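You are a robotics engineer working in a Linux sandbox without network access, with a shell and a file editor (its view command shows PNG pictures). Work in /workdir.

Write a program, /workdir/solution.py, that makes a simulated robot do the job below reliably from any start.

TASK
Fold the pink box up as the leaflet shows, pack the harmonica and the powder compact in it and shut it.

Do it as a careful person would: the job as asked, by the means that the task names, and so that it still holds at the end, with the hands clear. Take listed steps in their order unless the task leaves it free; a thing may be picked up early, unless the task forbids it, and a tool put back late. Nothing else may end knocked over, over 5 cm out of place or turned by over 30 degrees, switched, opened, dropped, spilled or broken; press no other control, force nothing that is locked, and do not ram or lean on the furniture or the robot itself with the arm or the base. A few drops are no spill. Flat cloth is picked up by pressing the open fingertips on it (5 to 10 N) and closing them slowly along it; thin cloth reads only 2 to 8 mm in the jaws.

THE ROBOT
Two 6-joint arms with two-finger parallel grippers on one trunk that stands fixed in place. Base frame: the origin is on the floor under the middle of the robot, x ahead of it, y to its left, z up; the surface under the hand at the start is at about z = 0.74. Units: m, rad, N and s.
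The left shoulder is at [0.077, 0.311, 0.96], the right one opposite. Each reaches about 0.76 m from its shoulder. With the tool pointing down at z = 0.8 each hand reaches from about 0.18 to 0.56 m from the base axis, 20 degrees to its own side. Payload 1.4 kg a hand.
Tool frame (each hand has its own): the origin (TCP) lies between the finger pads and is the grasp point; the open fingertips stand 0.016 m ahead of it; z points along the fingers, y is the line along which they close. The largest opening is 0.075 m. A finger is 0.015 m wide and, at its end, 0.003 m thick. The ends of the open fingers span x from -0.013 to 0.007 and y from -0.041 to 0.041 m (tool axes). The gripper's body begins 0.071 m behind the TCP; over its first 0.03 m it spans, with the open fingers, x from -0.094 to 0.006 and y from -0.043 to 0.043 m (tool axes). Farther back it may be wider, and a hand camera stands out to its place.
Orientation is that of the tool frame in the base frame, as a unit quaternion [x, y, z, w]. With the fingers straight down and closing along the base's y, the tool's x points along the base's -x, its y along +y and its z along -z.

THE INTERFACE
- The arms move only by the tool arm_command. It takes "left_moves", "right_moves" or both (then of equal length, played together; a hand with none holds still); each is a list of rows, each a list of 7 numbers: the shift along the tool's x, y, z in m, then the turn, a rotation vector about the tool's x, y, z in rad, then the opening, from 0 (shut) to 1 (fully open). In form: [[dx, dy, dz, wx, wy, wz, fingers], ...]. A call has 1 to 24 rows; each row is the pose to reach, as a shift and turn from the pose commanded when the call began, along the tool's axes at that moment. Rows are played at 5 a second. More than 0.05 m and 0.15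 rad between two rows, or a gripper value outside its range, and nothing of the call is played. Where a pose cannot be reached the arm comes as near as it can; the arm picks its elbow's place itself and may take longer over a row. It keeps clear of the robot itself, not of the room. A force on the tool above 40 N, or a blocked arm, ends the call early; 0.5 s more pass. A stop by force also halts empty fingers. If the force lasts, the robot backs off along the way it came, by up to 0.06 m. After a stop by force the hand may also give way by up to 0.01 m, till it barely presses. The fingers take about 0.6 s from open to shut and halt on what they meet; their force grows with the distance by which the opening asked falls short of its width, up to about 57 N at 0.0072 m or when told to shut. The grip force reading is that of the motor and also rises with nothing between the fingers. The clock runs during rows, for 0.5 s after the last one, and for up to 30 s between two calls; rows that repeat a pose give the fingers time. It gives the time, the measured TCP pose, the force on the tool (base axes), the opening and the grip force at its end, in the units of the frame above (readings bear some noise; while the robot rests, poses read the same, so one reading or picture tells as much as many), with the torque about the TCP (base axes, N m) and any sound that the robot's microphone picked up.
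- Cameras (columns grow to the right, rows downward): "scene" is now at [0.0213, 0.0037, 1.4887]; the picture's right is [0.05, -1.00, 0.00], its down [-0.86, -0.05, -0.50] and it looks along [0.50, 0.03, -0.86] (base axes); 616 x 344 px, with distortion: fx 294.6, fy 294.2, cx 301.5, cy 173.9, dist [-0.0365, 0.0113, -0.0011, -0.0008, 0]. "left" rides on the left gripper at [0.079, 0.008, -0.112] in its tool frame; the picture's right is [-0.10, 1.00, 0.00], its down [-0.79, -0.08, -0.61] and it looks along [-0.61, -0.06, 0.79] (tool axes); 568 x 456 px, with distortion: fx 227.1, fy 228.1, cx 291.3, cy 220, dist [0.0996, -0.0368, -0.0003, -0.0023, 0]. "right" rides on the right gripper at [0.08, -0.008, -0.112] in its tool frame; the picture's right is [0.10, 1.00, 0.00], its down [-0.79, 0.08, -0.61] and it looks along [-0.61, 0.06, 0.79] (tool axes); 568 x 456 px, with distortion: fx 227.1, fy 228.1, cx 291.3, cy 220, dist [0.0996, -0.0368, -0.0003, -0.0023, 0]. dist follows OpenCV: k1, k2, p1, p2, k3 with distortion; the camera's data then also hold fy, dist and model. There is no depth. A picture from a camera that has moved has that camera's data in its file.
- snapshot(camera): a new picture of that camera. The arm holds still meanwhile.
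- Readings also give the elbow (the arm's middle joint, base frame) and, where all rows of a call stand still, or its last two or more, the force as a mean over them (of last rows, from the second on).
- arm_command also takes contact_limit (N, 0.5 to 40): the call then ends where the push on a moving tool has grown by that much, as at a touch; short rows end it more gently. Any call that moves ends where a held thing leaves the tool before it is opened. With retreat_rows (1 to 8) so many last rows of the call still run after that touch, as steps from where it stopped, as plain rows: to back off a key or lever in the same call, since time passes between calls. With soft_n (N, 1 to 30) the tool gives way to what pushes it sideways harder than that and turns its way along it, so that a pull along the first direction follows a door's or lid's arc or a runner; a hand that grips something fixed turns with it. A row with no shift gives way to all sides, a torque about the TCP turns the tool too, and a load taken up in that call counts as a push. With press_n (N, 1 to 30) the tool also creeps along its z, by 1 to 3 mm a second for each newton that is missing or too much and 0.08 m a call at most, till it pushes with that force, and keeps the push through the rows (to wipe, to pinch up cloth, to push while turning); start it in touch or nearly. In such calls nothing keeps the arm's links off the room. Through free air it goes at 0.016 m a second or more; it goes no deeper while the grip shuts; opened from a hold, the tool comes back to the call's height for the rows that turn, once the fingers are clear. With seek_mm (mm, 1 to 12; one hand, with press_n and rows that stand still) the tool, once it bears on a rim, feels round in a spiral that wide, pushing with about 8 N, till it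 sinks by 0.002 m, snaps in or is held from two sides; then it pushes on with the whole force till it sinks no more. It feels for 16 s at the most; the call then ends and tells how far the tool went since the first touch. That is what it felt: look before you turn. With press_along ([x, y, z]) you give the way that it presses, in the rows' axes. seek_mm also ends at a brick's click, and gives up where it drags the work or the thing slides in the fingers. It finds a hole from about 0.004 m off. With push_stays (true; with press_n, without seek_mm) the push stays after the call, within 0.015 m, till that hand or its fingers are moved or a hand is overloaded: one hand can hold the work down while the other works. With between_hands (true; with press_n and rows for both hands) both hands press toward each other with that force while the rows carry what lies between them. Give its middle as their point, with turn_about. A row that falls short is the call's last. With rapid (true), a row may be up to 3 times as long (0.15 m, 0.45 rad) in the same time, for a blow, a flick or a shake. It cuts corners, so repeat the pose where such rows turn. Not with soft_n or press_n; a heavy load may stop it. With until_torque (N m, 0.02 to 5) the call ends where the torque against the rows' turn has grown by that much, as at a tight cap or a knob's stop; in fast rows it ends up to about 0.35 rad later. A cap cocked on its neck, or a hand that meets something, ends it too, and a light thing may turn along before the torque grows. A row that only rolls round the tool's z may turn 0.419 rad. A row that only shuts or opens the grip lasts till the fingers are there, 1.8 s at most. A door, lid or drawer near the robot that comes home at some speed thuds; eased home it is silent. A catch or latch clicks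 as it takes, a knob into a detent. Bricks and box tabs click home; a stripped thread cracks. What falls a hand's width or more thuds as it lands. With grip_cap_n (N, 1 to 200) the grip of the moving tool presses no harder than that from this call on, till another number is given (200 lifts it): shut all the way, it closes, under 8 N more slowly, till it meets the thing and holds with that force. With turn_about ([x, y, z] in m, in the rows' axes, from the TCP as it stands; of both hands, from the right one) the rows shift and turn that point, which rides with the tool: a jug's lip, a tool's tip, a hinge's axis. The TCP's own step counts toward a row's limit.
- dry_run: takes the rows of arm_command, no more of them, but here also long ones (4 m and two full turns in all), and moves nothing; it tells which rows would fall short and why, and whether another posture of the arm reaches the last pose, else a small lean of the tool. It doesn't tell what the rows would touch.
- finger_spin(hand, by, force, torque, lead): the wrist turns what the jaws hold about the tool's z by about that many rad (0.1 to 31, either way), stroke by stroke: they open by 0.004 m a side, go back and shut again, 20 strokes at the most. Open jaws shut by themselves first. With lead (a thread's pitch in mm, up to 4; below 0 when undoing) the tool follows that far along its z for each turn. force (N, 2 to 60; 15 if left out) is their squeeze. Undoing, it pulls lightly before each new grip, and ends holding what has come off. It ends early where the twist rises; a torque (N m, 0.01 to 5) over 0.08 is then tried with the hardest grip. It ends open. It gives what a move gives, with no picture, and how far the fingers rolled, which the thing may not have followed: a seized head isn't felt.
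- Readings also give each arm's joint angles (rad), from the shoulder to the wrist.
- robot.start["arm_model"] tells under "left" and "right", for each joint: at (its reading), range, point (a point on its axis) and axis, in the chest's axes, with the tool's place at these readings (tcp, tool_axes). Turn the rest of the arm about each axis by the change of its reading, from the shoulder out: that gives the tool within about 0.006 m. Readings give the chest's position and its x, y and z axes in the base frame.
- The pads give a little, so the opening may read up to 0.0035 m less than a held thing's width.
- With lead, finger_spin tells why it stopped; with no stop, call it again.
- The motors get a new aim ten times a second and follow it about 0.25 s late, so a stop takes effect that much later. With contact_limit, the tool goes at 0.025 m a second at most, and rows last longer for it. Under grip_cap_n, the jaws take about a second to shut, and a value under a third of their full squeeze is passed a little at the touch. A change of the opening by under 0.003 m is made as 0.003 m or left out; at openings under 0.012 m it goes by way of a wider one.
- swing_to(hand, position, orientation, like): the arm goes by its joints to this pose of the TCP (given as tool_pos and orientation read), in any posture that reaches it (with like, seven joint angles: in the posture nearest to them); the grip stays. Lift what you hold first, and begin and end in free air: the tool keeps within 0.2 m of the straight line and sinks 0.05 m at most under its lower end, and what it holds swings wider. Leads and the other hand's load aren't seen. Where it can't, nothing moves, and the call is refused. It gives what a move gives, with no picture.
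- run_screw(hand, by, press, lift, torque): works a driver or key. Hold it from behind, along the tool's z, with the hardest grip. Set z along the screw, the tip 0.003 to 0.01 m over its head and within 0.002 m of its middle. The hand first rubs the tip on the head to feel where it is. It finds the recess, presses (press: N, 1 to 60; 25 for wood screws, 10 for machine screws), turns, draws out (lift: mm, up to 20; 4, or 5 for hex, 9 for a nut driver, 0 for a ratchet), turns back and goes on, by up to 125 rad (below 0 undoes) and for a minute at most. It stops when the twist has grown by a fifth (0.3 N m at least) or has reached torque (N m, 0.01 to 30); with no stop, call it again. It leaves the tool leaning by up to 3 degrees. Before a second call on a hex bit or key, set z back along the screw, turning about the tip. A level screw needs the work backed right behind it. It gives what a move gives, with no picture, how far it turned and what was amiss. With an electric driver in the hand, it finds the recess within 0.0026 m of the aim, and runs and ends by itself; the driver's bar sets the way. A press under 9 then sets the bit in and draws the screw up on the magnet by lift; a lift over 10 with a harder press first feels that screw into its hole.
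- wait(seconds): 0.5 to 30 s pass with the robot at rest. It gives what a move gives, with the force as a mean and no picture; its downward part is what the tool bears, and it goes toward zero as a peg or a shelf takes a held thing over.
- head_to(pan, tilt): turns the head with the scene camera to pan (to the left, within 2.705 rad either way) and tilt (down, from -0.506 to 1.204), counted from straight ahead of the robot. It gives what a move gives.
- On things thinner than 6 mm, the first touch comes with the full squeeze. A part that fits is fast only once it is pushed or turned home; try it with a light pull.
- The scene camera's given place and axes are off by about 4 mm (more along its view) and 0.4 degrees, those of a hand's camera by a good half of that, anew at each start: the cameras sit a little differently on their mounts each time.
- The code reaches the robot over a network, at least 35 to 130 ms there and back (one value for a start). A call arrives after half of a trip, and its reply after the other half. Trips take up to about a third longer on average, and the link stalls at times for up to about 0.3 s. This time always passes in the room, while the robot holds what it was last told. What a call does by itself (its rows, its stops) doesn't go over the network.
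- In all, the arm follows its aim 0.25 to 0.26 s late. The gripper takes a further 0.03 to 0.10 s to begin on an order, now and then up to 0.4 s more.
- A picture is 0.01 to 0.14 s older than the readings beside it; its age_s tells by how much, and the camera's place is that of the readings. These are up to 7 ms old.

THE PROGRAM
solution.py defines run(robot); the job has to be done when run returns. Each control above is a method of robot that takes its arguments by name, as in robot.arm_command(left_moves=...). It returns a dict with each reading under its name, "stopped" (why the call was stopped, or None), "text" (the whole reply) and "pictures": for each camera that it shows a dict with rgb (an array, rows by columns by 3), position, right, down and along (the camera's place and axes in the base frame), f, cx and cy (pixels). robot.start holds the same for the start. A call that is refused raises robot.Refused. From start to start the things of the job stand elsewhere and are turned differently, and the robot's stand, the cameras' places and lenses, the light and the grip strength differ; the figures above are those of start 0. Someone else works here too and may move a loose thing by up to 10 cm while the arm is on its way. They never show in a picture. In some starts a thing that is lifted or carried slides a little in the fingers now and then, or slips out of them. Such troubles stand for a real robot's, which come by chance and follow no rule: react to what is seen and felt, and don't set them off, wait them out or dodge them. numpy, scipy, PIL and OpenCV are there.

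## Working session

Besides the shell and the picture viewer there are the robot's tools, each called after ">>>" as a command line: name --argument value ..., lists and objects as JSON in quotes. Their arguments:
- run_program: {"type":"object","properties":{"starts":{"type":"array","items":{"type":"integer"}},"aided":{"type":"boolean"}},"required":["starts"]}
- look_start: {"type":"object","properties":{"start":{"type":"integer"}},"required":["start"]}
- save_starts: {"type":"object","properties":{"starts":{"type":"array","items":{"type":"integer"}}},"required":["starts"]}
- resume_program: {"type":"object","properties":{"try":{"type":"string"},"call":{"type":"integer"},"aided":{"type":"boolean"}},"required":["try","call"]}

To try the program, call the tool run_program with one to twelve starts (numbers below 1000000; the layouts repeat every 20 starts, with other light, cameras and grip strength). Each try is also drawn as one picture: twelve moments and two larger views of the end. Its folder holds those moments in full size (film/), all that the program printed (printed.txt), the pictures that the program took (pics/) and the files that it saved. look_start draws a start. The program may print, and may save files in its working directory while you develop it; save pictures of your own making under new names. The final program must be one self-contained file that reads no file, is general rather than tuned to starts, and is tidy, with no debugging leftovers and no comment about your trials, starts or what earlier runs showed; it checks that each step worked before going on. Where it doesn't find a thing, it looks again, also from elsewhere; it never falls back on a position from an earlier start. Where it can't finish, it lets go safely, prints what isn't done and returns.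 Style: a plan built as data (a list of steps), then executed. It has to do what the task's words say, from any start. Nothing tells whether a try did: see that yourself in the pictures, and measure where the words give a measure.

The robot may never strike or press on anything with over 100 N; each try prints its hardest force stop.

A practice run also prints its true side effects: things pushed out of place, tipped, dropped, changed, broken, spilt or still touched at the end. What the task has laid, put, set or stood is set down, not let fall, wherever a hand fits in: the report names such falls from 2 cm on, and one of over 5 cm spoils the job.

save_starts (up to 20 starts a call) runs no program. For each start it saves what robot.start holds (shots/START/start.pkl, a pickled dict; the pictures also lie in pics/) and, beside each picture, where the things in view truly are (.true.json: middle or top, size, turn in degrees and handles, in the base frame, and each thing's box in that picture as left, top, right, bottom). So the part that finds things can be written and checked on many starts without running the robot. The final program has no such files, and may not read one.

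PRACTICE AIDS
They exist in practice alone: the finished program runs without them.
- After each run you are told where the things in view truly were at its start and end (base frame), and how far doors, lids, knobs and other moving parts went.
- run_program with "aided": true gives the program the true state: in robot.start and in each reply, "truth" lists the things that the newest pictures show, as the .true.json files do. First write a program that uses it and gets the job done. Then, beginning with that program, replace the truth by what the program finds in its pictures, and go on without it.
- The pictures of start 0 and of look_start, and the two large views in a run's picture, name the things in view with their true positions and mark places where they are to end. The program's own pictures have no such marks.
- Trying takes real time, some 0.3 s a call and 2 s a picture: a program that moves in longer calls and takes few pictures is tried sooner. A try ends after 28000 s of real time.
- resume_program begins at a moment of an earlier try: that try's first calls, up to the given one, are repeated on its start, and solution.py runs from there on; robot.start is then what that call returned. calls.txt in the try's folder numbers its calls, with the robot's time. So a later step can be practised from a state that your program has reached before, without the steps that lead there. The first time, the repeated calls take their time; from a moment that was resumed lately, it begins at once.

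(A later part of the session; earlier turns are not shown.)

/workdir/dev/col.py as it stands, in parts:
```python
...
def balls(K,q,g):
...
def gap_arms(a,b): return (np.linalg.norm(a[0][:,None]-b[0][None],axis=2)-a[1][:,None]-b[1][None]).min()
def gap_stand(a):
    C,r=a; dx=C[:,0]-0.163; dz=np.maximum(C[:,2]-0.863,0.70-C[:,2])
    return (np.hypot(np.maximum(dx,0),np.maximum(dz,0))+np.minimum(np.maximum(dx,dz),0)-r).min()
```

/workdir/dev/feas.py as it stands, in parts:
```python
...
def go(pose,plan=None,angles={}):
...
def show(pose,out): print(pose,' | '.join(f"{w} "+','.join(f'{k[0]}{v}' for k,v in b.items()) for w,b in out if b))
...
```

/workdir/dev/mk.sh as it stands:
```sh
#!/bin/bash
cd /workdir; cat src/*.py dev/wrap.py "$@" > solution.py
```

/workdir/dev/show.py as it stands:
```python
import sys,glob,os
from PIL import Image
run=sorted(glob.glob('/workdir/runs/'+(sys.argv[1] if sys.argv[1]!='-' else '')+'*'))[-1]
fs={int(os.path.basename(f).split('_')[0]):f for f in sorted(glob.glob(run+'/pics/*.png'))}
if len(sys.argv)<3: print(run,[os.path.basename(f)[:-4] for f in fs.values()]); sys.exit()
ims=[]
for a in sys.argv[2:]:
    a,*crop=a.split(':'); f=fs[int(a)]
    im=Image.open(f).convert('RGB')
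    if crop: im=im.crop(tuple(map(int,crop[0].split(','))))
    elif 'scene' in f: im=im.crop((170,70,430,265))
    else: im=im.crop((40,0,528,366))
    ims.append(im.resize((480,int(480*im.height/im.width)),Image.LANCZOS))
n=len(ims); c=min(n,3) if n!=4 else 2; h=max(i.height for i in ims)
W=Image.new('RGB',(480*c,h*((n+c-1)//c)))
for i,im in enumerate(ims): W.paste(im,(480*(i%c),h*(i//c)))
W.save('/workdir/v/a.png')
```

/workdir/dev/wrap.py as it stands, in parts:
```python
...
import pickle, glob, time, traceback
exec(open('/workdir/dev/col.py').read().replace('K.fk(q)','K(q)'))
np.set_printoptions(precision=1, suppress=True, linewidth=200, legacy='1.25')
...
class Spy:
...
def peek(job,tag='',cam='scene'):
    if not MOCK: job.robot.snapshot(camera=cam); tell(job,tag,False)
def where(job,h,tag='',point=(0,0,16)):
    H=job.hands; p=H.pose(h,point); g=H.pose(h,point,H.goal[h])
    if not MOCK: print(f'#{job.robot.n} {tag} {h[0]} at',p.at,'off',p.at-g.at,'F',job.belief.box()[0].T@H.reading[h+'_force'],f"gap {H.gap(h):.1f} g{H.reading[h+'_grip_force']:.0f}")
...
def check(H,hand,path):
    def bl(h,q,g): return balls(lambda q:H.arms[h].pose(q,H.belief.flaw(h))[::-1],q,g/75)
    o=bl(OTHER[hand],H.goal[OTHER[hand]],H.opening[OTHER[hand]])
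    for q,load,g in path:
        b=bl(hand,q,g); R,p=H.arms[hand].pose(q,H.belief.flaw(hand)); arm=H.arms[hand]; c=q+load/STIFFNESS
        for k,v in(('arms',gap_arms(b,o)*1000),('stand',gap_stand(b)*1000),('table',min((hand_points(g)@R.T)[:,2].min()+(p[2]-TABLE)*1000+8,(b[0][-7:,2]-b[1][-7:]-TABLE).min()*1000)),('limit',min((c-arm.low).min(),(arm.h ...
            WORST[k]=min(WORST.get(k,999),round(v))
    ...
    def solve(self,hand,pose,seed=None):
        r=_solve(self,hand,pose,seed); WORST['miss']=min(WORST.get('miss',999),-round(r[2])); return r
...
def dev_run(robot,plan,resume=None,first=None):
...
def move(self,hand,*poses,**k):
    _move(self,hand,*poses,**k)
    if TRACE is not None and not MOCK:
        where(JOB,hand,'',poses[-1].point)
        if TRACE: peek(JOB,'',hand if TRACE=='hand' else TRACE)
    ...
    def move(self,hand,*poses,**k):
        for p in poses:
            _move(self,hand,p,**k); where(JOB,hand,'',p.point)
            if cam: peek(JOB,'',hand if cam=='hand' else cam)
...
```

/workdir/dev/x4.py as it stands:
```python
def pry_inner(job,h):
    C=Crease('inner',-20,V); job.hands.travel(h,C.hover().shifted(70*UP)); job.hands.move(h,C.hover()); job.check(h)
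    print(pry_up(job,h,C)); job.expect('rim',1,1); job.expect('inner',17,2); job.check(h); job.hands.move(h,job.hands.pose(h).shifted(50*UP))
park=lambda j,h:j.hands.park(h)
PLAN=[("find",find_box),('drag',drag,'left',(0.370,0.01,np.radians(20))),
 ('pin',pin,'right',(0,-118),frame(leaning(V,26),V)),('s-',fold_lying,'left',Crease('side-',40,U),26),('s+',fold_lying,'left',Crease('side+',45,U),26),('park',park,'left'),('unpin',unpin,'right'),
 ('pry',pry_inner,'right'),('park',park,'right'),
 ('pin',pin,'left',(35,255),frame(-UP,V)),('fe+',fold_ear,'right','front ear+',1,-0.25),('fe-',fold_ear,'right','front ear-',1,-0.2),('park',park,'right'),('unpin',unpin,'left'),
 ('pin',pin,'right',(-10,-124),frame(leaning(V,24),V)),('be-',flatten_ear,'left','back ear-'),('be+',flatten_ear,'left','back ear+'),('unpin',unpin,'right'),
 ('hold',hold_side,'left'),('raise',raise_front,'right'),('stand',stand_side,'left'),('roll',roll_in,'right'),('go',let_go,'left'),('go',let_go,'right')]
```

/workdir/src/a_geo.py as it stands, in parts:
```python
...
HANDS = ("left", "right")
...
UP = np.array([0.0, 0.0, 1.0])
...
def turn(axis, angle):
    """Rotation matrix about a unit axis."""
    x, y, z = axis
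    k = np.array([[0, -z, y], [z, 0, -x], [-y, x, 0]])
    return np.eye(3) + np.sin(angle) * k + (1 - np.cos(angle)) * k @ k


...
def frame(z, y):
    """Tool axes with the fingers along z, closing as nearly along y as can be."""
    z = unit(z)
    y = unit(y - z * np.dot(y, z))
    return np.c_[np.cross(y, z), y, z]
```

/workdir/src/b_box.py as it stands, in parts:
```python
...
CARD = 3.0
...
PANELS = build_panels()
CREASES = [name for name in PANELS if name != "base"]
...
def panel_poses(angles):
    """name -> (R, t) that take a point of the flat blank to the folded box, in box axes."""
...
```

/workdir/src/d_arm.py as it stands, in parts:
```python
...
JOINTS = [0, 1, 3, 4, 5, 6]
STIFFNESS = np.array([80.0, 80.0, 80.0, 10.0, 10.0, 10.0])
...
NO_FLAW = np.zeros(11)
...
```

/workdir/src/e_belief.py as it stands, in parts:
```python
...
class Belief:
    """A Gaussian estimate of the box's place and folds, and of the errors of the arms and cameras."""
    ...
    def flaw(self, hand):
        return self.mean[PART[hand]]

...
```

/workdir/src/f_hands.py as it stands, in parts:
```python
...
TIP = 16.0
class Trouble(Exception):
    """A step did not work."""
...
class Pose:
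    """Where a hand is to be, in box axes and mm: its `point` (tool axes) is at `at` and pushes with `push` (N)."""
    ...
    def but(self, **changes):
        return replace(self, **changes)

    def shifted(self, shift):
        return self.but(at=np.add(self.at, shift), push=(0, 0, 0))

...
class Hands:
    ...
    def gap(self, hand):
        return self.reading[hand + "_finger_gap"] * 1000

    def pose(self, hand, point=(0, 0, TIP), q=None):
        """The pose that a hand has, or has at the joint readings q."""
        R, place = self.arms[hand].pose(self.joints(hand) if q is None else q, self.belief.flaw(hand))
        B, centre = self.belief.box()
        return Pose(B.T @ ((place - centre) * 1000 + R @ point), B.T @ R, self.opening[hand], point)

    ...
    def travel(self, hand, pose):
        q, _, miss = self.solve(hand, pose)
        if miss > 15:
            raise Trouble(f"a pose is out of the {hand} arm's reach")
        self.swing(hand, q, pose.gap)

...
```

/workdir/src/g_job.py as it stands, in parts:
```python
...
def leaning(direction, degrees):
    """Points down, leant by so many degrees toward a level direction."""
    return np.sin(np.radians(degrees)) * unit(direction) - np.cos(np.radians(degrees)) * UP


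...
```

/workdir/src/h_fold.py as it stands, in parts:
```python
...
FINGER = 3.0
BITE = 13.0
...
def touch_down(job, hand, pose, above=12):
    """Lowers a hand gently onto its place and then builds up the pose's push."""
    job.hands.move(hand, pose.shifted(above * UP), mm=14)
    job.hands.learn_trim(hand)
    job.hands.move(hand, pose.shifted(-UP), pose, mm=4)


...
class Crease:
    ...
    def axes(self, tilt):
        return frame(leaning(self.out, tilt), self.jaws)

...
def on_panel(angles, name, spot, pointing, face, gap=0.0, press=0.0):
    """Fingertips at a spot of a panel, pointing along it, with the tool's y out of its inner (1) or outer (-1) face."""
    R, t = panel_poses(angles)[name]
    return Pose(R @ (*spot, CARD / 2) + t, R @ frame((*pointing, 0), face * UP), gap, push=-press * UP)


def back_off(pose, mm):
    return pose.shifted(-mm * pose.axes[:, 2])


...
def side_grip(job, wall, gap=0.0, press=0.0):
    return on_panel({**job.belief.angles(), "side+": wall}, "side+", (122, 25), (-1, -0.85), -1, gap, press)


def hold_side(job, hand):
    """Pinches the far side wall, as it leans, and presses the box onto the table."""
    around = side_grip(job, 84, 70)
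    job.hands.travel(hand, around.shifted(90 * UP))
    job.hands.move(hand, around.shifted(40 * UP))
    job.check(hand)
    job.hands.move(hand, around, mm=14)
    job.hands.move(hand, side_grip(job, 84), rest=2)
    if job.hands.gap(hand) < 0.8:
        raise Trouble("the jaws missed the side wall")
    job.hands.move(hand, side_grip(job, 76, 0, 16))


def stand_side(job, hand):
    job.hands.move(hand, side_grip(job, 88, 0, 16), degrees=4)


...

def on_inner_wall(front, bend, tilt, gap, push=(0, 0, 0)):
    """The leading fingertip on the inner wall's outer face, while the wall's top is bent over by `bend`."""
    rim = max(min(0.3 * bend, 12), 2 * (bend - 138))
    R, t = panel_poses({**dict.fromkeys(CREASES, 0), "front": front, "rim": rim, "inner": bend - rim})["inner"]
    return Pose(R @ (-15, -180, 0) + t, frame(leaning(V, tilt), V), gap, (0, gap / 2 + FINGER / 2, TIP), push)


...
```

```bash
cd /workdir; cat dev/col.py; cat dev/load.py; cat dev/mock.py
```

```text
SPH=np.array([[0, 0, -36, 7, -102, 20], [0, 0, -40, 0, -145, 28], [0, 0, -83, 30, -83, 12], [0, 0, -76, -24, -79, 16], [0, 0, -16, 40, -77, 5], [0, 0, -8, -28, -81, 15], [0, 1, -7, 0, 17, 8], [0, 1, 3, 3, -7, 6], [0, 1, 2, 16, -51, 9], [0, 1, -48, 21, -33, 1], [0, 1, -90, 21, -51, 2], [0, 0, 86, -1, -122, 12], [1, 0, -47, 2, -172, 29], [2, 0, -115, -3, -163, 32], [2, 0, -114, -2, -192, 28], [3, 0, -42, -1, -234, 48], [3, 0, -37, -1, -290, 37], [3, 0, -35, 7, -357, 33], [3, 0, -8, -22, -437, 35]],float)
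def balls(K,q,g):
    q=np.array(q,float); F=[]
    for j,val in ((None,0),(5,0),(4,np.pi/2),(3,0)):
        if j is not None: q[j]=val
        F.append(K.fk(q))
    C=[];r=[]
    for f,fi,x,y,z,rr in SPH:
        for sg in ((1,-1) if fi else (1,)):
            p,R=F[int(f)]; C.append(p+R@np.array([x,sg*(y+fi*37.5*g),z])/1000); r.append(rr/1000)
    return np.array(C),np.array(r)
def gap_arms(a,b): return (np.linalg.norm(a[0][:,None]-b[0][None],axis=2)-a[1][:,None]-b[1][None]).min()
def gap_stand(a):
    C,r=a; dx=C[:,0]-0.163; dz=np.maximum(C[:,2]-0.863,0.70-C[:,2])
    return (np.hypot(np.maximum(dx,0),np.maximum(dz,0))+np.minimum(np.maximum(dx,dz),0)-r).min()
import sys,glob,pickle,json,time,os
for f in sorted(glob.glob('/workdir/src/*.py')): exec(compile(open(f).read(),f,'exec'))
from PIL import Image
np.set_printoptions(precision=4, suppress=True, linewidth=200,legacy='1.25')
def start(n):
    s=pickle.load(open(f'/workdir/shots/{n}/start.pkl','rb')); s['truth']=json.load(open(f'/workdir/shots/{n}/pics/000_scene.true.json'))['things']; return s
def thing(o,name): return next((t for t in o['truth'] if t['name']==name),None)
def grid(ims,c,path='/workdir/v/a.png',scale=1):
    h=max(i.shape[0] for i in ims); w=max(i.shape[1] for i in ims); W=np.zeros((h*((len(ims)+c-1)//c),w*c,3),np.uint8)
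    for k,i in enumerate(ims): W[h*(k//c):h*(k//c)+i.shape[0],w*(k%c):w*(k%c)+i.shape[1]]=i.clip(0,255)
    Image.fromarray(cv2.resize(W,None,fx=scale,fy=scale,interpolation=cv2.INTER_AREA if scale<1 else cv2.INTER_CUBIC)).save(path)
def overlay(V,poses,ang,agree):
    im=V.rgb.clip(0,255).astype(np.uint8).copy(); R,t=(np.array([p[i] for p in poses.values()])[EDGE_PANEL[agree]] for i in (0,1))
    cov=V.draw_box(poses,ang)[0]; im[cv2.Canny((cov*255).astype(np.uint8),50,150)>0]=(0,0,255)
    for x,y in V.pixels(np.einsum('nij,nj->ni',R,EDGE_POINT[agree])+t): cv2.circle(im,(int(round(x)),int(round(y))),1,(0,255,0),-1)
    return im
TRUE={'side+':'right side','side-':'left side','front ear+':'right front ear','front ear-':'left front ear','back ear+':'right back ear','back ear-':'left back ear','front':'front wall','rim':'wall top','inner':'inner wall','back':'back wall','lid':'lid','flap':'lid flap','wing+':'right lid wing','wing-':'left lid wing'}
def looks(run):
    d=glob.glob(f'/workdir/runs/{run}*')[0]; S=pickle.load(open(sorted(glob.glob(d+'/state_*.pkl'))[0],'rb'))
    L={l['n']:l for l in pickle.load(open(d+'/looks.pkl','rb'))}
    for l in L.values(): l['true']={n:t['now'] for t in l['truth'] for n,tn in TRUE.items() if t['name']=='pink box '+tn}
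    return Belief(S['start']),L
import sys,pickle,json,numpy as np,os
from scipy.spatial.transform import Rotation as Rot
sys.path.insert(0,'/workdir/dev')
class Refused(Exception): pass
class Mock:
    Refused=Refused
    def __init__(s,n,G):
        s.G=G; s.start=pickle.load(open(f'/workdir/shots/{n}/start.pkl','rb'))
        s.start['truth']=json.load(open(f'/workdir/shots/{n}/pics/000_scene.true.json'))['things']
        s.o={k:v for k,v in s.start.items() if k not in('pictures','arm_model')}; s.o['stopped']=None; s.o['text']=''; s.n=0; s.rows=0
    def arm_command(s,left_moves=None,right_moves=None,**k):
        s.n+=1; H=s.G['JOB'].hands
        for h,m in(('left',left_moves),('right',right_moves)):
            if not m: continue
            s.rows+=len(m); assert len(m)<=24; a=np.zeros(7); a[[0,1,3,4,5,6]]=H.goal[h]; s.o[h+'_joint angles']=list(a); s.o[h+'_finger_gap']=H.opening[h]/1000
        return dict(s.o)
    def wait(s,seconds): s.n+=1; return dict(s.o)
    def head_to(s,pan,tilt): s.n+=1; return dict(s.o)
    def snapshot(s,camera): s.n+=1; return dict(pictures={camera:None},truth=s.start['truth'],text='',stopped=None)
if __name__=='__main__':
    os.makedirs('/tmp/mock',exist_ok=True); os.chdir('/tmp/mock'); import types; M=types.ModuleType('sol'); sys.modules['sol']=M; G=M.__dict__; G['MOCK']=True; exec(compile(open('/workdir/solution.py').read(),'/workdir/solution.py','exec'),G)
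    for n in sys.argv[1:]: r=Mock(int(n),G); G['run'](r); print('start',n,'calls',r.n,'rows',r.rows)
```

```bash
cd /workdir; python3 dev/show.py 051; ls runs/051_start10/film | head -20
```

```text
/workdir/runs/051_start10 ['213_scene', '217_scene', '219_scene', '221_scene', '223_scene', '226_scene', '228_scene', '230_scene', '232_scene', '234_scene']
00_282s.png
01_299s.png
02_302s.png
03_309s.png
04_310s.png
05_311s.png
06_315s.png
07_316s.png
08_318s.png
09_319s.png
10_321s.png
11_321s.png
```

```bash
cd /workdir; python3 - <<'E'
exec(open('dev/load.py').read())
exec(open('/workdir/dev/col.py').read().replace('K.fk(q)','K(q)'))
S=pickle.load(open('runs/051_start10/state_192.pkl','rb')); B=Belief(S['start']); B.mean=S['mean']
H=S['H']
def bl(h,q,g,fl): return balls(lambda q:B.arms[h].pose(q,fl)[::-1],q,g/75)
for name,fl in(('flaw',1),('noflaw',0)):
    a=bl('left',np.array(H['reading']['left_joint angles'])[JOINTS],2,B.flaw('left')*fl); b=bl('right',np.array(H['reading']['right_joint angles'])[JOINTS],8,B.flaw('right')*fl)
    D=np.linalg.norm(a[0][:,None]-b[0][None],axis=2)-a[1][:,None]-b[1][None]; i,j=np.unravel_index(D.argmin(),D.shape); print(name,D.min(),i,j,a[0][i],b[0][j])
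# commanded
def q_of(h): return B.arms[h].solve(*H['aim'][h],H['goal'][h])[0]
a=bl('left',q_of('left'),2,NO_FLAW); b=bl('right',q_of('right'),8,NO_FLAW)
D=np.linalg.norm(a[0][:,None]-b[0][None],axis=2)-a[1][:,None]-b[1][None]; i,j=np.unravel_index(D.argmin(),D.shape); print('cmd',D.min(),i,j,a[0][i],b[0][j])
for h in HANDS: print(h,q_of(h),H['goal'][h],np.array(H['reading'][h+'_joint angles'])[JOINTS],B.flaw(h))
E
python3 dev/show.py 051 234:100,30,500,330
```

```text
flaw 0.03122989059094972 15 2 [0.4191 0.0374 0.8915] [0.4367 0.002  0.8695]
noflaw 0.02731624474645108 15 2 [0.4246 0.0433 0.8868] [0.4356 0.007  0.8703]
cmd 0.05005159315097586 15 2 [0.3925 0.0662 0.8271] [0.4309 0.0222 0.8534]
left [ 0.3887  0.6455  2.0328  0.2529  1.1379 -0.6888] [ 0.3856  0.5756  1.9742  0.1319  1.0314 -0.6788] [ 0.391  0.571  1.988  0.11   1.038 -0.689] [ 0.0085 -0.0019  0.0135 -0.0516  0.0202  0.0056 -0.0075 -0.003   0.0025  0.0013 -0.0067]
right [0.675  0.8478 1.4946 0.747  1.4899 0.3873] [0.6513 0.8252 1.4842 0.8134 1.5825 0.3672] [0.658 0.808 1.478 0.84  1.571 0.384] [-0.0137 -0.0037  0.0127  0.0106 -0.0258 -0.0823  0.0049 -0.0005  0.0008 -0.0107 -0.0091]
```

View /workdir/runs/051_start10/film/11_321s.png

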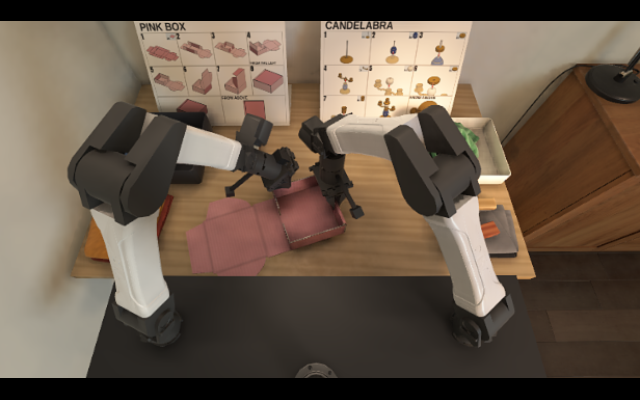

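```bash
cd /workdir; cat > dev/y1.py <<'E'
def ease(job,h):
    H=job.hands
    p=Pose((-17,-72,32),frame(-UP,V),11)
    H.move(h,p,rest=2); H.move(h,p.shifted(-35*U),mm=6); where(job,h,'ease'); peek(job)
def seat(job,h):
    H=job.hands; ax=frame(leaning(-U,20),V); p=Pose((-58,-72,40),ax,11)
    H.move(h,p,mm=6,degrees=3,rest=1); where(job,h,'lean'); peek(job)
    H.move(h,p.but(at=(-58,-72,0)),mm=4,rest=3); where(job,h,'down'); peek(job)
    pt=(-94,0,-65)
    for down in (12,20,26,31):
        H.move(h,Pose(H.pose(h,pt).at,ax,11,pt,-down*UP),rest=5); where(job,h,'seat'); peek(job)
def run(robot): dev_run(robot,PLAN[:22]+[('ease',ease,'right'),('go',let_go,'left',24),('seat',seat,'right')],('051_start10',192),22)
E
dev/mk.sh dev/x4.py dev/y1.py
```

```text
(no output)
```

>>> resume_program --try "051_start10" --call 192 --aided true

```text
start 10: the program ran to its end; ended at 326 s after 5 calls; force stops 0; side effects: parcel box front is still touched; parcel box inner is still touched; parcel box right side is still touched; picture: runs/055_start10/film.png
truly, at the start (base frame, m): pink box middle [0.351, 0.054, 0.741], turned 23.0 degrees; harmonica middle [0.589, 0.187, 0.749], turned -7.0 degrees; pink box inside top [0.35, 0.056, 0.743], turned 23.0 degrees; powder compact middle [0.608, -0.156, 0.748], turned -63.0 degrees; cedar ring middle [0.335, 0.505, 0.79], turned -81.0 degrees; folded orange t-shirt middle [0.336, 0.51, 0.771], turned -89.0 degrees; folded red t-shirt middle [0.335, 0.502, 0.75], turned -91.0 degrees; pink box left front ear middle [0.29, -0.084, 0.741], turned to -0.0 degrees (shut 90.0, open 0.0); pink box wall top middle [0.406, -0.074, 0.741], turned to -0.0 degrees (shut 90.0, open 0.0); pink box inner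 wall middle [0.419, -0.104, 0.741], turned to -0.0 degrees (shut 90.0, open 0.0); pink box front wall middle [0.393, -0.044, 0.741], turned to -0.0 degrees (shut 90.0, open 0.0); pink box left side middle [0.249, 0.01, 0.741], turned to -0.0 degrees (shut 90.0, open 0.0); pink box right front ear middle [0.494, 0.004, 0.741], turned to -0.0 degrees (shut 90.0, open 0.0); pink box lid flap middle [0.232, 0.333, 0.741], turned to 0.0 degrees (shut 90.0, open 0.0); pink box left back ear middle [0.209, 0.105, 0.741], turned to 0.0 degrees (shut 90.0, open 0.0); blue shorts middle [0.571, 0.48, 0.775], its own corners (two of the hem, then the upper outer ends) [[0.522, 0.496, 0.745], [0.564, 0.38, 0.745], [0.605, 0.428, 0.745], [0.602, 0.473, 0.745]], the middle of its top edge [0.665, 0.509, 0.749], 26% lying open
truly, at the end (base frame, m): pink box middle [0.354, 0.016, 0.748], turned 17.0 degrees; pink box inside top [0.353, 0.017, 0.749], turned 17.0 degrees; powder compact middle [0.608, -0.156, 0.748], turned -63.0 degrees; pink box inner wall middle [0.373, -0.048, 0.784], turned to 122.4 degrees (shut 90.0, open 0.0); pink box front wall middle [0.376, -0.057, 0.78], turned to 90.4 degrees (shut 90.0, open 0.0); pink box wall top middle [0.374, -0.053, 0.811], turned to 51.3 degrees (shut 90.0, open 0.0); pink box left front ear middle [0.324, -0.069, 0.779], turned to 89.9 degrees (shut 90.0, open 0.0); pink box right side middle [0.431, 0.041, 0.779], turned to 89.0 degrees (shut 90.0, open 0.0); pink box right back ear middle [0.382, 0.101, 0.776], turned to 91.3 degrees (shut 90.0, open 0.0); pink box left side middle [0.275, -0.008, 0.776], turned to 88.8 degrees (shut 90.0, open 0.0); pink box back wall middle [0.322, 0.117, 0.745], turned to 0.9 degrees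 (shut 90.0, open 0.0); pink box left back ear middle [0.281, 0.071, 0.774], turned to 89.7 degrees (shut 90.0, open 0.0); pink box right lid wing middle [0.386, 0.246, 0.745], turned to 0.5 degrees (shut 90.0, open 0.0); pink box lid middle [0.293, 0.214, 0.744], turned to 0.6 degrees (shut 90.0, open 0.0); pink box left lid wing middle [0.197, 0.187, 0.742], turned to 0.2 degrees (shut 90.0, open 0.0); pink box lid flap middle [0.264, 0.305, 0.743], turned to 0.2 degrees (shut 90.0, open 0.0)
truly, parts that move: pink box left front ear turns from 90 (shut) to 0 (open) degrees: -0 at the start, -0 to 90 on the way, 89.9 at the end; pink box wall top turns from 90 (shut) to 0 (open) degrees: -0 at the start, -0 to 57.3 on the way, 51.3 at the end; pink box inner wall turns from 90 (shut) to 0 (open) degrees: -0 at the start, -0 to 123.3 on the way, 122.4 at the end; pink box front wall turns from 90 (shut) to 0 (open) degrees: -0 at the start, -0 to 90.5 on the way, 90.4 at the end; pink box left side turns from 90 (shut) to 0 (open) degrees: -0 at the start, -0 to 88.8 on the way, 88.8 at the end; pink box right front ear turns from 90 (shut) to 0 (open) degrees: -0 at the start, -0 to -0 on the way, -0 at the end; pink box lid flap turns from 90 (shut) to 0 (open) degrees: 0 at the start, 0 to 0.2 on the way, 0.2 at the end; pink box left back ear turns from 90 (shut) to 0 (open) degrees: 0 at the start, 0 to 89.7 on the way, 89.7 at the end
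== 22 ease @192 t=320.5
  #194 STOP in row 2 (right hand): the held thing left the tool; the commanded 
#195 ease r at [-29.3 -69.5  34.8] off [22.7  2.5  2.8] F [ 7.9  1.6 -1.2] gap 12.0 g4
#196  box(352,18,18,tilt1) rim=51
== 23 go @196 t=324.8
  #197 ! left hand out of reach, approached as far as the arm can: row 4 (row 4: the arm would meet the other arm; short by 0.024 m and 0.07 rad)
FAILED in go Trouble('the left arm was stopped: a pose is out of reach')
```

```bash
cd /workdir; for r in runs/0[0-5]*; do o=$(grep -h -o -E "^== [0-9]+ [a-z]+|(rim|inner|front)=-?[0-9]+" $r/printed.txt 2>/dev/null | tr '\n' ' '); if echo "$o" | grep -q "rim="; then echo "$(basename $r): ${o:0:420}"; fi; done; grep -l "wall top" runs/0[01]*/printed.txt | head
```

```text
032_start10: == 7 be == 8 unpin == 9 pin == 10 be == 11 unpin == 12 park == 13 pry inner=17 rim=1 == 14 hold 
033_start10: == 15 roll inner=35 rim=12 front=5 inner=17 rim=2 front=-0 
035_start10: == 7 unpin == 8 pin == 9 be == 10 be == 11 unpin == 12 park == 13 pry inner=16 rim=0 == 14 hold == 15 raise inner=30 rim=9 front=6 inner=33 rim=11 front=11 front=16 inner=36 front=34 inner=33 front=56 front=78 
038_start10: == 4 park == 5 pry inner=18 == 6 park == 7 pin == 8 fe == 9 fe == 10 park == 11 unpin == 12 pin == 13 be == 14 be == 15 unpin == 16 hold == 17 raise inner=32 rim=8 front=5 inner=35 rim=10 front=14 front=27 front=43 inner=36 front=63 inner=38 front=82 
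039_start10: == 18 stand == 19 roll rim=12 inner=40 front=90 rim=16 inner=50 inner=52 inner=55 inner=58 inner=60 inner=63 inner=66 rim=14 
041_start10: == 17 raise inner=33 rim=8 front=7 inner=35 front=15 rim=10 front=35 front=55 front=67 front=78 rim=9 inner=32 front=88 == 18 stand == 19 roll rim=12 inner=40 front=90 rim=19 inner=48 rim=22 inner=51 rim=25 rim=27 inner=53 rim=29 
046_start10: == 6 unpin == 7 pry inner=19 == 8 park == 9 pin == 10 fe == 11 fe == 12 park == 13 unpin == 14 pin == 15 be == 16 be == 17 unpin == 18 hold == 19 raise inner=35 rim=10 front=82 == 20 stand == 21 roll inner=41 rim=13 front=90 inner=69 rim=9 inner=81 rim=3 front=39 inner=46 front=42 inner=44 inner=47 front=50 inner=39 
047_start10: == 15 be == 16 be == 17 unpin == 18 hold == 19 raise rim=13 inner=43 front=72 == 20 stand == 21 roll front=85 rim=15 inner=74 front=81 rim=13 inner=80 front=89 front=90 inner=88 rim=7 inner=90 rim=4 inner=96 inner=99 rim=0 inner=105 == 22 go == 23 go 
048_start10: == 15 be == 16 be == 17 unpin == 18 hold == 19 raise rim=12 inner=40 front=76 == 20 stand == 21 roll front=87 rim=16 inner=65 rim=14 inner=86 rim=12 inner=88 front=90 rim=6 inner=97 rim=4 inner=103 rim=-1 inner=112 rim=-3 inner=115 inner=119 
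049_start10: == 10 fe == 11 fe == 12 park == 13 unpin == 14 pin == 15 be == 16 be == 17 unpin == 18 hold == 19 raise inner=108 rim=11 == 20 stand == 21 roll inner=123 rim=9 inner=119 inner=130 front=2 rim=11 inner=142 inner=77 rim=2 front=1 
050_start10: == 19 raise inner=77 rim=11 inner=31 rim=2 front=79 inner=35 front=37 == 20 stand == 21 roll inner=67 rim=8 front=65 inner=79 rim=12 front=71 inner=98 front=68 inner=106 inner=111 rim=7 front=73 rim=5 front=82 rim=0 inner=117 front=86 inner=119 rim=-4 inner=122 front=88 inner=125 
051_start10: == 20 stand == 21 roll inner=80 rim=11 front=66 rim=8 inner=71 front=90 rim=13 inner=95 inner=112 inner=133 rim=10 rim=20 inner=128 rim=38 inner=123 rim=55 rim=57 
052_start10: == 22 seat inner=121 rim=59 
055_start10: == 22 ease rim=51 == 23 go 
```

```bash
cd /workdir; grep "==" runs/049_start10/printed.txt | tail -6; python3 - <<'E'
s=open('src/h_fold.py').read()
s=s[:s.index('def on_inner_wall')]
s+='''ALONG_FRONT = -25


def raise_front(job, hand):
    """Pinches the pried inner wall and carries the front wall up by it, with little bend between the two."""
    def grip(front, bend, gap=0.0):
        angles = {**job.belief.angles(), "front": front, "rim": 0.15 * bend, "inner": 0.85 * bend}
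        return on_panel(angles, "inner", (ALONG_FRONT, -200 + BITE), (0, 1), 1, gap)

    def under_edge(front, bend, gap):
        pose = grip(front, bend)
        return Pose(back_off(pose, BITE).at, slanted, gap, (0, -gap / 2 - CARD / 2, TIP - BITE - 2))

    slanted = frame(leaning(V, 42), V)
    outside = Pose((ALONG_FRONT, -210, 2), slanted, 40, (0, -20, TIP))
    job.hands.travel(hand, outside.shifted(110 * UP))
    job.hands.move(hand, outside.shifted(50 * UP))
    job.check(hand)
    touch_down(job, hand, outside)
    job.hands.move(hand, outside.shifted(19 * V), under_edge(1, 24, 30), under_edge(5, 32, 12), grip(10, 38), mm=6, rest=1)
    where(job, hand, 'pinch'); peek(job)
    job.hands.move(hand, *[grip(front, 40 - 0.25 * front) for front in (24, 38, 52, 66, 78)], mm=10, rest=1)
    held = job.hands.gap(hand) > 0.8
    where(job, hand, 'lift'); peek(job)
    job.hands.move(hand, grip(60, 20), grip(40, 20), grip(40, 20, 36), back_off(grip(40, 20, 36), 35), mm=12)
    peek(job)
    if not held:
        raise Trouble("the jaws missed the inner wall")


def on_inner_wall(front, rim, inner, reach, tilt, gap, ahead, down):
    """The leading fingertip on the inner wall's outer face, `reach` beyond its crease, pushing ahead and down."""
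    R, t = panel_poses({**dict.fromkeys(CREASES, 0), "front": front, "rim": rim, "inner": inner})["inner"]
    return Pose(R @ (ALONG_FRONT, -142.5 - reach, 0) + t, frame(leaning(V, tilt), V), gap,
                (0, gap / 2 + FINGER / 2, TIP), ahead * V - down * UP)


# The inner wall is pushed close to its crease, so that the narrow rim bends first.
ROLL = [(50, 3, 20, 22, 45, 50, 2, 0), (65, 3, 24, 22, 45, 50, 2.5, 0), (80, 4, 26, 21, 45, 50, 3.5, 1),
        (90, 6, 32, 21, 45, 50, 7, 4), (90, 12, 42, 21, 42, 48, 10, 7), (90, 30, 42, 23, 38, 42, 8, 9),
        (90, 48, 42, 25, 30, 35, 6, 10), (90, 68, 42, 27, 16, 33, 6, 10), (90, 88, 42, 29, 4, 30, 6, 10),
        (90, 90, 58, 31, 0, 25, 6, 9), (90, 88, 76, 34, 0, 17, 6, 8), (90, 85, 93, 36, 0, 9, 6, 7)]


def roll_in(job, hand):
    """Pushes the front wall upright, rolls the inner wall in over the ears and squeezes it home."""
    start = on_inner_wall(38, 2, 18, 22, 45, 50, 0, 0)
    job.hands.move(hand, start.shifted((0, -55, 45)), start.shifted((0, -35, 0)), start.shifted((0, -8, 0)), mm=14)
    for row in ROLL:
        pose = on_inner_wall(*row)
        job.hands.move(hand, pose, mm=8)
        if row[0] > 70: where(job, hand, 'roll', pose.point); peek(job)
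    job.hands.move(hand, pose.but(gap=0, point=(0, 0, TIP), at=(ALONG_FRONT, -73, 22)), rest=3); where(job, hand, 'squeeze'); peek(job)
'''
open('src/h_fold.py','w').write(s)
s=open('dev/x4.py').read()
s=s[:s.index(" ('hold',hold_side")]+" ('pin',pin,'left',(-25,25),frame(leaning(-V,20),V)),('raise',raise_front,'right'),('roll',roll_in,'right'),('go',let_go,'right'),('unpin',unpin,'left')]\n"
open('dev/x4.py','w').write(s)
E
echo "def run(robot): dev_run(robot,PLAN)" > dev/y1.py; dev/mk.sh dev/x4.py dev/y1.py; cat > /tmp/f.py <<'E'
import sys; sys.path.insert(0,'/workdir/dev'); sys.argv=['x','v']
from feas import *
LIM['arms']=80; LIM['stand']=40
for p in [(360,22,19),(370,-40,20),(370,40,20)]: show(p,go(p,G['PLAN'][18:]))
E
OMP_NUM_THREADS=1 python3 /tmp/f.py
```

```text
== 17 unpin @152 t=270.8
== 18 hold @154 t=275.6
== 19 raise @160 t=283.8
== 20 stand @165 t=294.4
== 21 roll @166 t=295.9
== end @184 t=307.0
(360, 22, 19) raise a27 | roll a21 | go a26
(370, -40, 20) raise a23 | roll a30 | go a26
(370, 40, 20) raise a29 | roll a21 | go a27
```

```bash
cd /workdir; cat > dev/clear.py <<'E'
"""hand-vs-card clearance; exec after the src code"""
def hand_cloud(g):
    P=[]
    for z in list(np.arange(16,-42,-4.))+[-42,-50]:
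        xe=np.interp(-z,[-16,15,30,42],[-6,-35,-55,-94])
        for f in np.linspace(0,1,max(3,int((6-xe)/8))):
            t=3+(16-max(z,-42))*.364*(1-f*.85)
            P+=[(6+(xe-6)*f,s*(g/2+tt),z) for s in(-1,1) for tt in(0,t)]
    P+=[(x,y,z) for x in np.linspace(-94,6,11) for y in np.linspace(-43,43,9) for z in(-55,-71,-85,-100) if z==-55 or x in(-94,6) or abs(y)==43]
    P+=[(x,y,z) for x in np.linspace(62,100,5) for y in np.linspace(-21,21,5) for z in(-100,-115,-130)]+[(x,0,-110) for x in range(10,62,8)]
    P+=[(-44+29*np.cos(a),29*np.sin(a),z) for a in np.arange(0,6.2,.5) for z in range(-110,-200,-15)]
    return np.array(P,float)
def cloud(pose): return (hand_cloud(pose.gap)-pose.point)@pose.axes.T+pose.at
def card_gaps(P,angles):
    out={}
    for n,(R,t) in panel_poses({**dict.fromkeys(CREASES,0),**angles}).items():
        Q=(P-t)@R; best=1e9
        for piece in PANELS[n][3]:
            C=np.array(piece,float); E=np.roll(C,-1,0)-C; d=Q[:,None,:2]-C; s=np.clip((d*E).sum(2)/(E*E).sum(1),0,1)
            dist=np.linalg.norm(d-s[...,None]*E,axis=2).min(1); cr=E[:,0]*d[...,1]-E[:,1]*d[...,0]
            dist[(cr>=0).all(1)|(cr<=0).all(1)]=0; dw=abs(Q[:,2]-1.5)-1.5
            best=min(best,np.where(dist>0,np.hypot(dist,np.maximum(dw,0)),dw).min())
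        out[n]=best
    return out
def near(pose,angles,within=12): return {k:round(v) for k,v in {**card_gaps(cloud(pose),angles),'table':cloud(pose)[:,2].min()}.items() if v<within}
TRAY={'side+':88,'side-':88,'front ear+':90,'front ear-':90,'back ear+':90,'back ear-':90}
E
cat > /tmp/f.py <<'E'
import sys; sys.path.insert(0,'/workdir/dev'); sys.argv=['x','v']
from feas import *
exec(open('/workdir/dev/clear.py').read(),G); globals().update({k:G[k] for k in 'Pose frame leaning U V UP near TRAY pin turn'.split()})
LIM['arms']=80; LIM['stand']=40
for u,v,lv,lu,yaw in [(-25,25,20,0,0),(-10,40,15,10,0),(-5,42,20,12,0),(0,45,20,15,0),(0,45,25,20,0),(0,50,25,20,0),(0,50,30,30,0)]:
    z=np.array([np.tan(np.radians(lu)),-np.tan(np.radians(lv)),-1]); ax=frame(z,turn(UP,np.radians(yaw))@V)
    print(u,v,lv,lu,yaw,near(Pose((u,v,3),ax,0),TRAY),end=' ')
    show('',go((370,10,20),[('pin',pin,'left',(u,v),ax)]+G['PLAN'][19:21]))
E
OMP_NUM_THREADS=1 python3 /tmp/f.py
```

```text
-25 25 20 0 0 {'base': -1, 'back ear+': 3, 'back ear-': 5, 'table': 2}  raise a26 | roll a24
-10 40 15 10 0 {'base': -1, 'back ear+': 10, 'back ear-': 0, 'table': 1}  raise a26 | roll a28
-5 42 20 12 0 {'base': -1, 'back ear+': 5, 'back ear-': 5, 'table': 1}  raise a44 | roll a45
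0 45 20 15 0 {'base': -1, 'back ear+': 4, 'back ear-': 9, 'table': 0}  raise a48 | roll a49
0 45 25 20 0 {'base': -1, 'back ear+': 4, 'back ear-': 5, 'table': 0}  raise a62 | roll a67
0 50 25 20 0 {'base': -1, 'back ear+': 1, 'back ear-': 1, 'table': 0}  raise a67 | roll a73
0 50 30 30 0 {'base': -1, 'back ear+': 4, 'back ear-': -1, 'table': -1}  pin s29 | raise a74
```

```bash
cd /workdir; sed -i "s/('pin',pin,'left',(-25,25),frame(leaning(-V,20),V))/('pin',pin,'left',(2,41),frame(leaning((0.6,-0.8,0),29),V))/" dev/x4.py; echo "def run(robot): dev_run(robot,PLAN[:22],('049_start10',154),18)" > dev/y1.py; dev/mk.sh dev/x4.py dev/y1.py; cat > /tmp/f.py <<'E'
import sys; sys.path.insert(0,'/workdir/dev'); sys.argv=['x','v']
from feas import *
LIM['arms']=80; LIM['stand']=40
for p in [(360,22,19),(370,-40,20),(370,40,20)]: show(p,go(p,G['PLAN'][18:]))
E
OMP_NUM_THREADS=1 python3 /tmp/f.py
```

```text
(360, 22, 19) raise a59 | roll a57 | go a61
(370, -40, 20) raise a52 | roll a57 | go a54
(370, 40, 20) raise a60 | roll a57 | go a63
```

>>> resume_program --try "049_start10" --call 154 --aided true

```text
start 10: the program ran to its end; ended at 284 s after 3 calls; force stops 0; side effects: parcel box is still touched; picture: runs/056_start10/film.png
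truly, at the start (base frame, m): pink box middle [0.351, 0.054, 0.741], turned 23.0 degrees; harmonica middle [0.589, 0.187, 0.749], turned -7.0 degrees; pink box inside top [0.35, 0.056, 0.743], turned 23.0 degrees; powder compact middle [0.608, -0.156, 0.748], turned -63.0 degrees; cedar ring middle [0.335, 0.505, 0.79], turned -81.0 degrees; folded orange t-shirt middle [0.336, 0.51, 0.771], turned -89.0 degrees; folded red t-shirt middle [0.335, 0.502, 0.75], turned -91.0 degrees; pink box left front ear middle [0.29, -0.084, 0.741], turned to -0.0 degrees (shut 90.0, open 0.0); pink box wall top middle [0.406, -0.074, 0.741], turned to -0.0 degrees (shut 90.0, open 0.0); pink box inner wall middle [0.419, -0.104, 0.741], turned to -0.0 degrees (shut 90.0, open 0.0); pink box front wall middle [0.393, -0.044, 0.741], turned to -0.0 degrees (shut 90.0, open 0.0); pink box left side middle [0.249, 0.01, 0.741], turned to -0.0 degrees (shut 90.0, open 0.0); pink box right front ear middle [0.494, 0.004, 0.741], turned to -0.0 degrees (shut 90.0, open 0.0); pink box lid flap middle [0.232, 0.333, 0.741], turned to 0.0 degrees (shut 90.0, open 0.0); pink box left back ear middle [0.209, 0.105, 0.741], turned to 0.0 degrees (shut 90.0, open 0.0); blue shorts middle [0.571, 0.48, 0.775], its own corners (two of the hem, then the upper outer ends) [[0.522, 0.496, 0.745], [0.564, 0.38, 0.745], [0.605, 0.428, 0.745], [0.602, 0.473, 0.745]], the middle of its top edge [0.665, 0.509, 0.749], 26% lying open
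truly, at the end (base frame, m): pink box middle [0.364, 0.018, 0.741], turned 20.0 degrees; harmonica middle [0.589, 0.187, 0.749], turned -7.0 degrees; pink box inside top [0.363, 0.02, 0.743], turned 20.0 degrees; powder compact middle [0.608, -0.156, 0.748], turned -63.0 degrees; pink box left back ear middle [0.289, 0.069, 0.772], turned to 89.9 degrees (shut 90.0, open 0.0); pink box right back ear middle [0.388, 0.105, 0.772], turned to 91.4 degrees (shut 90.0, open 0.0); pink box back wall middle [0.327, 0.118, 0.741], turned to 0.1 degrees (shut 90.0, open 0.0); pink box left side middle [0.286, -0.01, 0.771], turned to 88.5 degrees (shut 90.0, open 0.0); pink box right side middle [0.441, 0.047, 0.771], turned to 88.2 degrees (shut 90.0, open 0.0); pink box left front ear middle [0.34, -0.07, 0.772], turned to 86.9 degrees (shut 90.0, open 0.0); pink box right front ear middle [0.44, -0.035, 0.772], turned to 82.8 degrees (shut 90.0, open 0.0); pink box front wall middle [0.401, -0.081, 0.742], turned to 0.0 degrees (shut 90.0, open 0.0); pink box lid middle [0.292, 0.213, 0.741], turned to -0.1 degrees (shut 90.0, open 0.0); pink box wall top middle [0.412, -0.112, 0.742], turned to 1.1 degrees (shut 90.0, open 0.0); pink box left lid wing middle [0.197, 0.181, 0.742], turned to 0.2 degrees (shut 90.0, open 0.0); pink box right lid wing middle [0.384, 0.25, 0.742], turned to 0.2 degrees (shut 90.0, open 0.0)
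truly, parts that move: pink box left front ear turns from 90 (shut) to 0 (open) degrees: -0 at the start, -18.4 to 162.4 on the way, 86.9 at the end; pink box wall top turns from 90 (shut) to 0 (open) degrees: -0 at the start, -0 to 1.1 on the way, 1.1 at the end; pink box inner wall turns from 90 (shut) to 0 (open) degrees: -0 at the start, -0 to 18.8 on the way, 18.7 at the end; pink box front wall turns from 90 (shut) to 0 (open) degrees: -0 at the start, -0.3 to 0.4 on the way, 0 at the end; pink box left side turns from 90 (shut) to 0 (open) degrees: -0 at the start, -0 to 91.9 on the way, 88.5 at the end; pink box right front ear turns from 90 (shut) to 0 (open) degrees: -0 at the start, -17.2 to 153.8 on the way, 82.8 at the end; pink box lid flap turns from 90 (shut) to 0 (open) degrees: 0 at the start, 0 to 0.2 on the way, 0.2 at the end; pink box left back ear turns from 90 (shut) to 0 (open) degrees: 0 at the start, -18.6 to 172.1 on the way, 89.9 at the end
== 18 pin @154 t=275.6
  #157 ! left hand out of reach, approached as far as the arm can: row 8 (row 8: the arm would meet the robot's body; short by 0.017 m and 0.052 rad)
FAILED in pin Trouble('the left arm was stopped: a pose is out of reach')
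```

```bash
cd /workdir; python3 - <<'E'
s=open('dev/wrap.py').read()
s=s.replace("b=bl(hand,q,g); R,p","b=bl(hand,q,g); bc=bl(hand,q+load/STIFFNESS,g); R,p").replace("('arms',gap_arms(b,o)*1000),('stand',gap_stand(b)*1000)","('arms',min(gap_arms(b,o),gap_arms(bc,o))*1000),('stand',min(gap_stand(b),gap_stand(bc))*1000)")
open('dev/wrap.py','w').write(s)
E
dev/mk.sh dev/x4.py dev/y1.py; cat > /tmp/f.py <<'E'
import sys; sys.path.insert(0,'/workdir/dev'); sys.argv=['x','v']
from feas import *
exec(open('/workdir/dev/clear.py').read(),G); globals().update({k:G[k] for k in 'Pose frame leaning U V UP near TRAY pin turn'.split()})
LIM['arms']=80; LIM['stand']=60
show('',go((364,18,20),G['PLAN'][1:19]))
for u,v,lv,lu,yaw in [(0,41,24,12,0),(0,41,26,8,0),(-3,38,28,8,0),(-3,38,28,5,-15),(0,38,28,8,-15),(0,38,28,12,-25),(0,38,28,8,15)]:
    z=np.array([np.tan(np.radians(lu)),-np.tan(np.radians(lv)),-1]); ax=frame(z,turn(UP,np.radians(yaw))@V)
    print(u,v,lv,lu,yaw,near(Pose((u,v,3),ax,0),TRAY),end=' ')
    show('',go((364,18,20),[('pin',pin,'left',(u,v),ax)]+G['PLAN'][19:21]))
E
OMP_NUM_THREADS=1 python3 /tmp/f.py
```

```text
True
 s- a23,s0 | s+ a35 | pin s54 | unpin s57 | be- s13 | pin s-4
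0 41 24 12 0 {'base': -1, 'side+': 11, 'back ear+': 0, 'back ear-': 10, 'table': 1}  pin s6 | raise a56 | roll a38
0 41 26 8 0 {'base': -1, 'side+': 3, 'back ear+': -1, 'table': 1}  pin s15 | raise a63 | roll a40
-3 38 28 8 0 {'base': -1, 'side+': 4, 'back ear+': -1, 'back ear-': 10, 'table': 1}  pin s11 | raise a66 | roll a44
-3 38 28 5 -15 {'base': -1, 'side+': 10, 'back ear+': 2, 'table': 0}  pin s16 | raise a55 | roll a32
0 38 28 8 -15 {'base': -1, 'back ear+': 3, 'table': 0}  pin s10 | raise a55 | roll a32
0 38 28 12 -25 {'base': -1, 'back ear+': 9, 'back ear-': 10, 'table': 0}  pin s1 | raise a49 | roll a23
0 38 28 8 15 {'base': -1, 'side+': 7, 'back ear+': -1, 'back ear-': 7, 'table': 2}  pin s24 | raise a79 | roll a50
```

```bash
cd /workdir; cat > /tmp/f.py <<'E'
import sys; sys.path.insert(0,'/workdir/dev'); sys.argv=['x','v']
from feas import *
exec(open('/workdir/dev/clear.py').read(),G); globals().update({k:G[k] for k in 'Pose frame leaning U V UP near TRAY pin turn'.split()})
LIM['arms']=80; LIM['stand']=60
for u,v,lv,lu,yaw in [(-10,32,26,6,15),(-10,30,26,4,25),(-15,28,26,4,25),(-15,25,28,2,30),(-10,25,30,6,20),(-15,20,30,4,25),(-12,28,22,5,30)]:
    z=np.array([np.tan(np.radians(lu)),-np.tan(np.radians(lv)),-1]); ax=frame(z,turn(UP,np.radians(yaw))@V)
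    print(u,v,lv,lu,yaw,near(Pose((u,v,3),ax,0),TRAY),end=' ')
    show('',go((364,18,20),[('pin',pin,'left',(u,v),ax)]+G['PLAN'][19:21]))
E
OMP_NUM_THREADS=1 python3 /tmp/f.py
```

```text
-10 32 26 6 15 {'base': -1, 'side+': 5, 'back ear+': -1, 'back ear-': -1, 'table': 2}  pin s25 | raise a66 | roll a40
-10 30 26 4 25 {'base': -1, 'side+': 7, 'back ear+': -1, 'back ear-': 0, 'table': 1}  pin s41 | raise a72 | roll a42
-15 28 26 4 25 {'base': -1, 'side+': 7, 'back ear+': -1, 'back ear-': 0, 'table': 1}  pin s37 | raise a70 | roll a39
-15 25 28 2 30 {'base': -1, 'side+': 1, 'back ear+': -1, 'back ear-': 0, 'table': 0}  pin s49 | raise a77 | roll a41
-10 25 30 6 20 {'base': -1, 'side+': 6, 'back ear+': -1, 'back ear-': -1, 'table': 1}  pin s28 | raise a76 | roll a41
-15 20 30 4 25 {'base': -1, 'side+': 4, 'back ear+': -1, 'back ear-': 1, 'table': 1}  pin s36 | raise a75 | roll a35
-12 28 22 5 30 {'base': -1, 'side+': 9, 'back ear+': -1, 'back ear-': 1, 'table': 1}  pin s46 | raise a60 | roll a35
```

```bash
cd /workdir; python3 - <<'E'
s=open('src/h_fold.py').read()
s=s.replace("ALONG_FRONT = -25","ALONG_FRONT = -38")
a=s.index("ROLL = ["); b=s.index("def roll_in")
s=s[:a]+'''ROLL = [(50, 3, 20, 25, 45, 50, 2, 0), (65, 3, 24, 25, 45, 50, 2.5, 0), (80, 4, 26, 24, 45, 50, 3.5, 1),
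        (90, 6, 32, 24, 45, 50, 6, 3), (90, 12, 42, 24, 42, 48, 8, 6), (90, 30, 42, 26, 38, 43, 7, 8),
        (90, 48, 42, 27, 30, 38, 6, 9), (90, 68, 42, 29, 16, 35, 6, 9), (90, 88, 42, 30, 4, 31, 6, 9),
        (90, 90, 58, 32, 0, 25, 6, 9), (90, 88, 76, 34, 0, 17, 6, 8), (90, 85, 93, 36, 0, 9, 6, 7)]


'''+s[b:]
s=s.replace("on_inner_wall(38, 2, 18, 22,","on_inner_wall(38, 2, 18, 25,")
s=s.replace("side_grip(job, 76, 0, 16))\n\n\ndef stand_side(job, hand):\n    job.hands.move(hand, side_grip(job, 88, 0, 16), degrees=4)","side_grip(job, 88, 0, 16))").replace("side_grip(job, 84","side_grip(job, 87").replace("(122, 25), (-1, -0.85)","(122, 30), (-1, -0.85)")
open('src/h_fold.py','w').write(s)
s=open('dev/x4.py').read()
s=s.replace("('pin',pin,'left',(2,41),frame(leaning((0.6,-0.8,0),29),V))","('hold',hold_side,'left')").replace("('go',let_go,'right'),('unpin',unpin,'left')]","('go',let_go,'right'),('go',let_go,'left')]")
open('dev/x4.py','w').write(s)
E
dev/mk.sh dev/x4.py dev/y1.py; cat > /tmp/f.py <<'E'
import sys; sys.path.insert(0,'/workdir/dev'); sys.argv=['x','v']
from feas import *
exec(open('/workdir/dev/clear.py').read(),G)
LIM['arms']=80; LIM['stand']=40
for p in [(364,18,20),(370,-40,20),(370,40,20)]: show(p,go(p,G['PLAN'][18:],G['TRAY']))
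print(G['near'](G['side_grip'](G['JOB'],87,70),G['TRAY']))
for r in G['ROLL']: print(r[:3],G['near'](G['on_inner_wall'](*r),{**G['TRAY'],'front':r[0],'rim':r[1],'inner':r[2]},6))
E
OMP_NUM_THREADS=1 python3 /tmp/f.py
```

```text
(364, 18, 20) raise a57 | roll a26 | go a36
(370, -40, 20) raise a57 | roll a29 | go a36
(370, 40, 20) raise a57 | roll a23 | go a33
{}
(50, 3, 20) {'inner': -1}
(65, 3, 24) {'inner': -1}
(80, 4, 26) {'inner': -1}
(90, 6, 32) {'inner': 0}
(90, 12, 42) {'inner': 0}
(90, 30, 42) {'front': 6, 'inner': -1}
(90, 48, 42) {'front': 1, 'inner': -1, 'front ear-': 4}
(90, 68, 42) {'front': -1, 'rim': 5, 'inner': -1, 'front ear-': 3}
(90, 88, 42) {'front': 0, 'rim': 3, 'inner': -1, 'front ear-': 4}
(90, 90, 58) {'front': 0, 'rim': 1, 'inner': -1, 'front ear-': 3}
(90, 88, 76) {'front': -1, 'rim': 1, 'inner': -1, 'front ear-': 3}
(90, 85, 93) {'front': -1, 'rim': 1, 'inner': -1, 'front ear-': 3}
```

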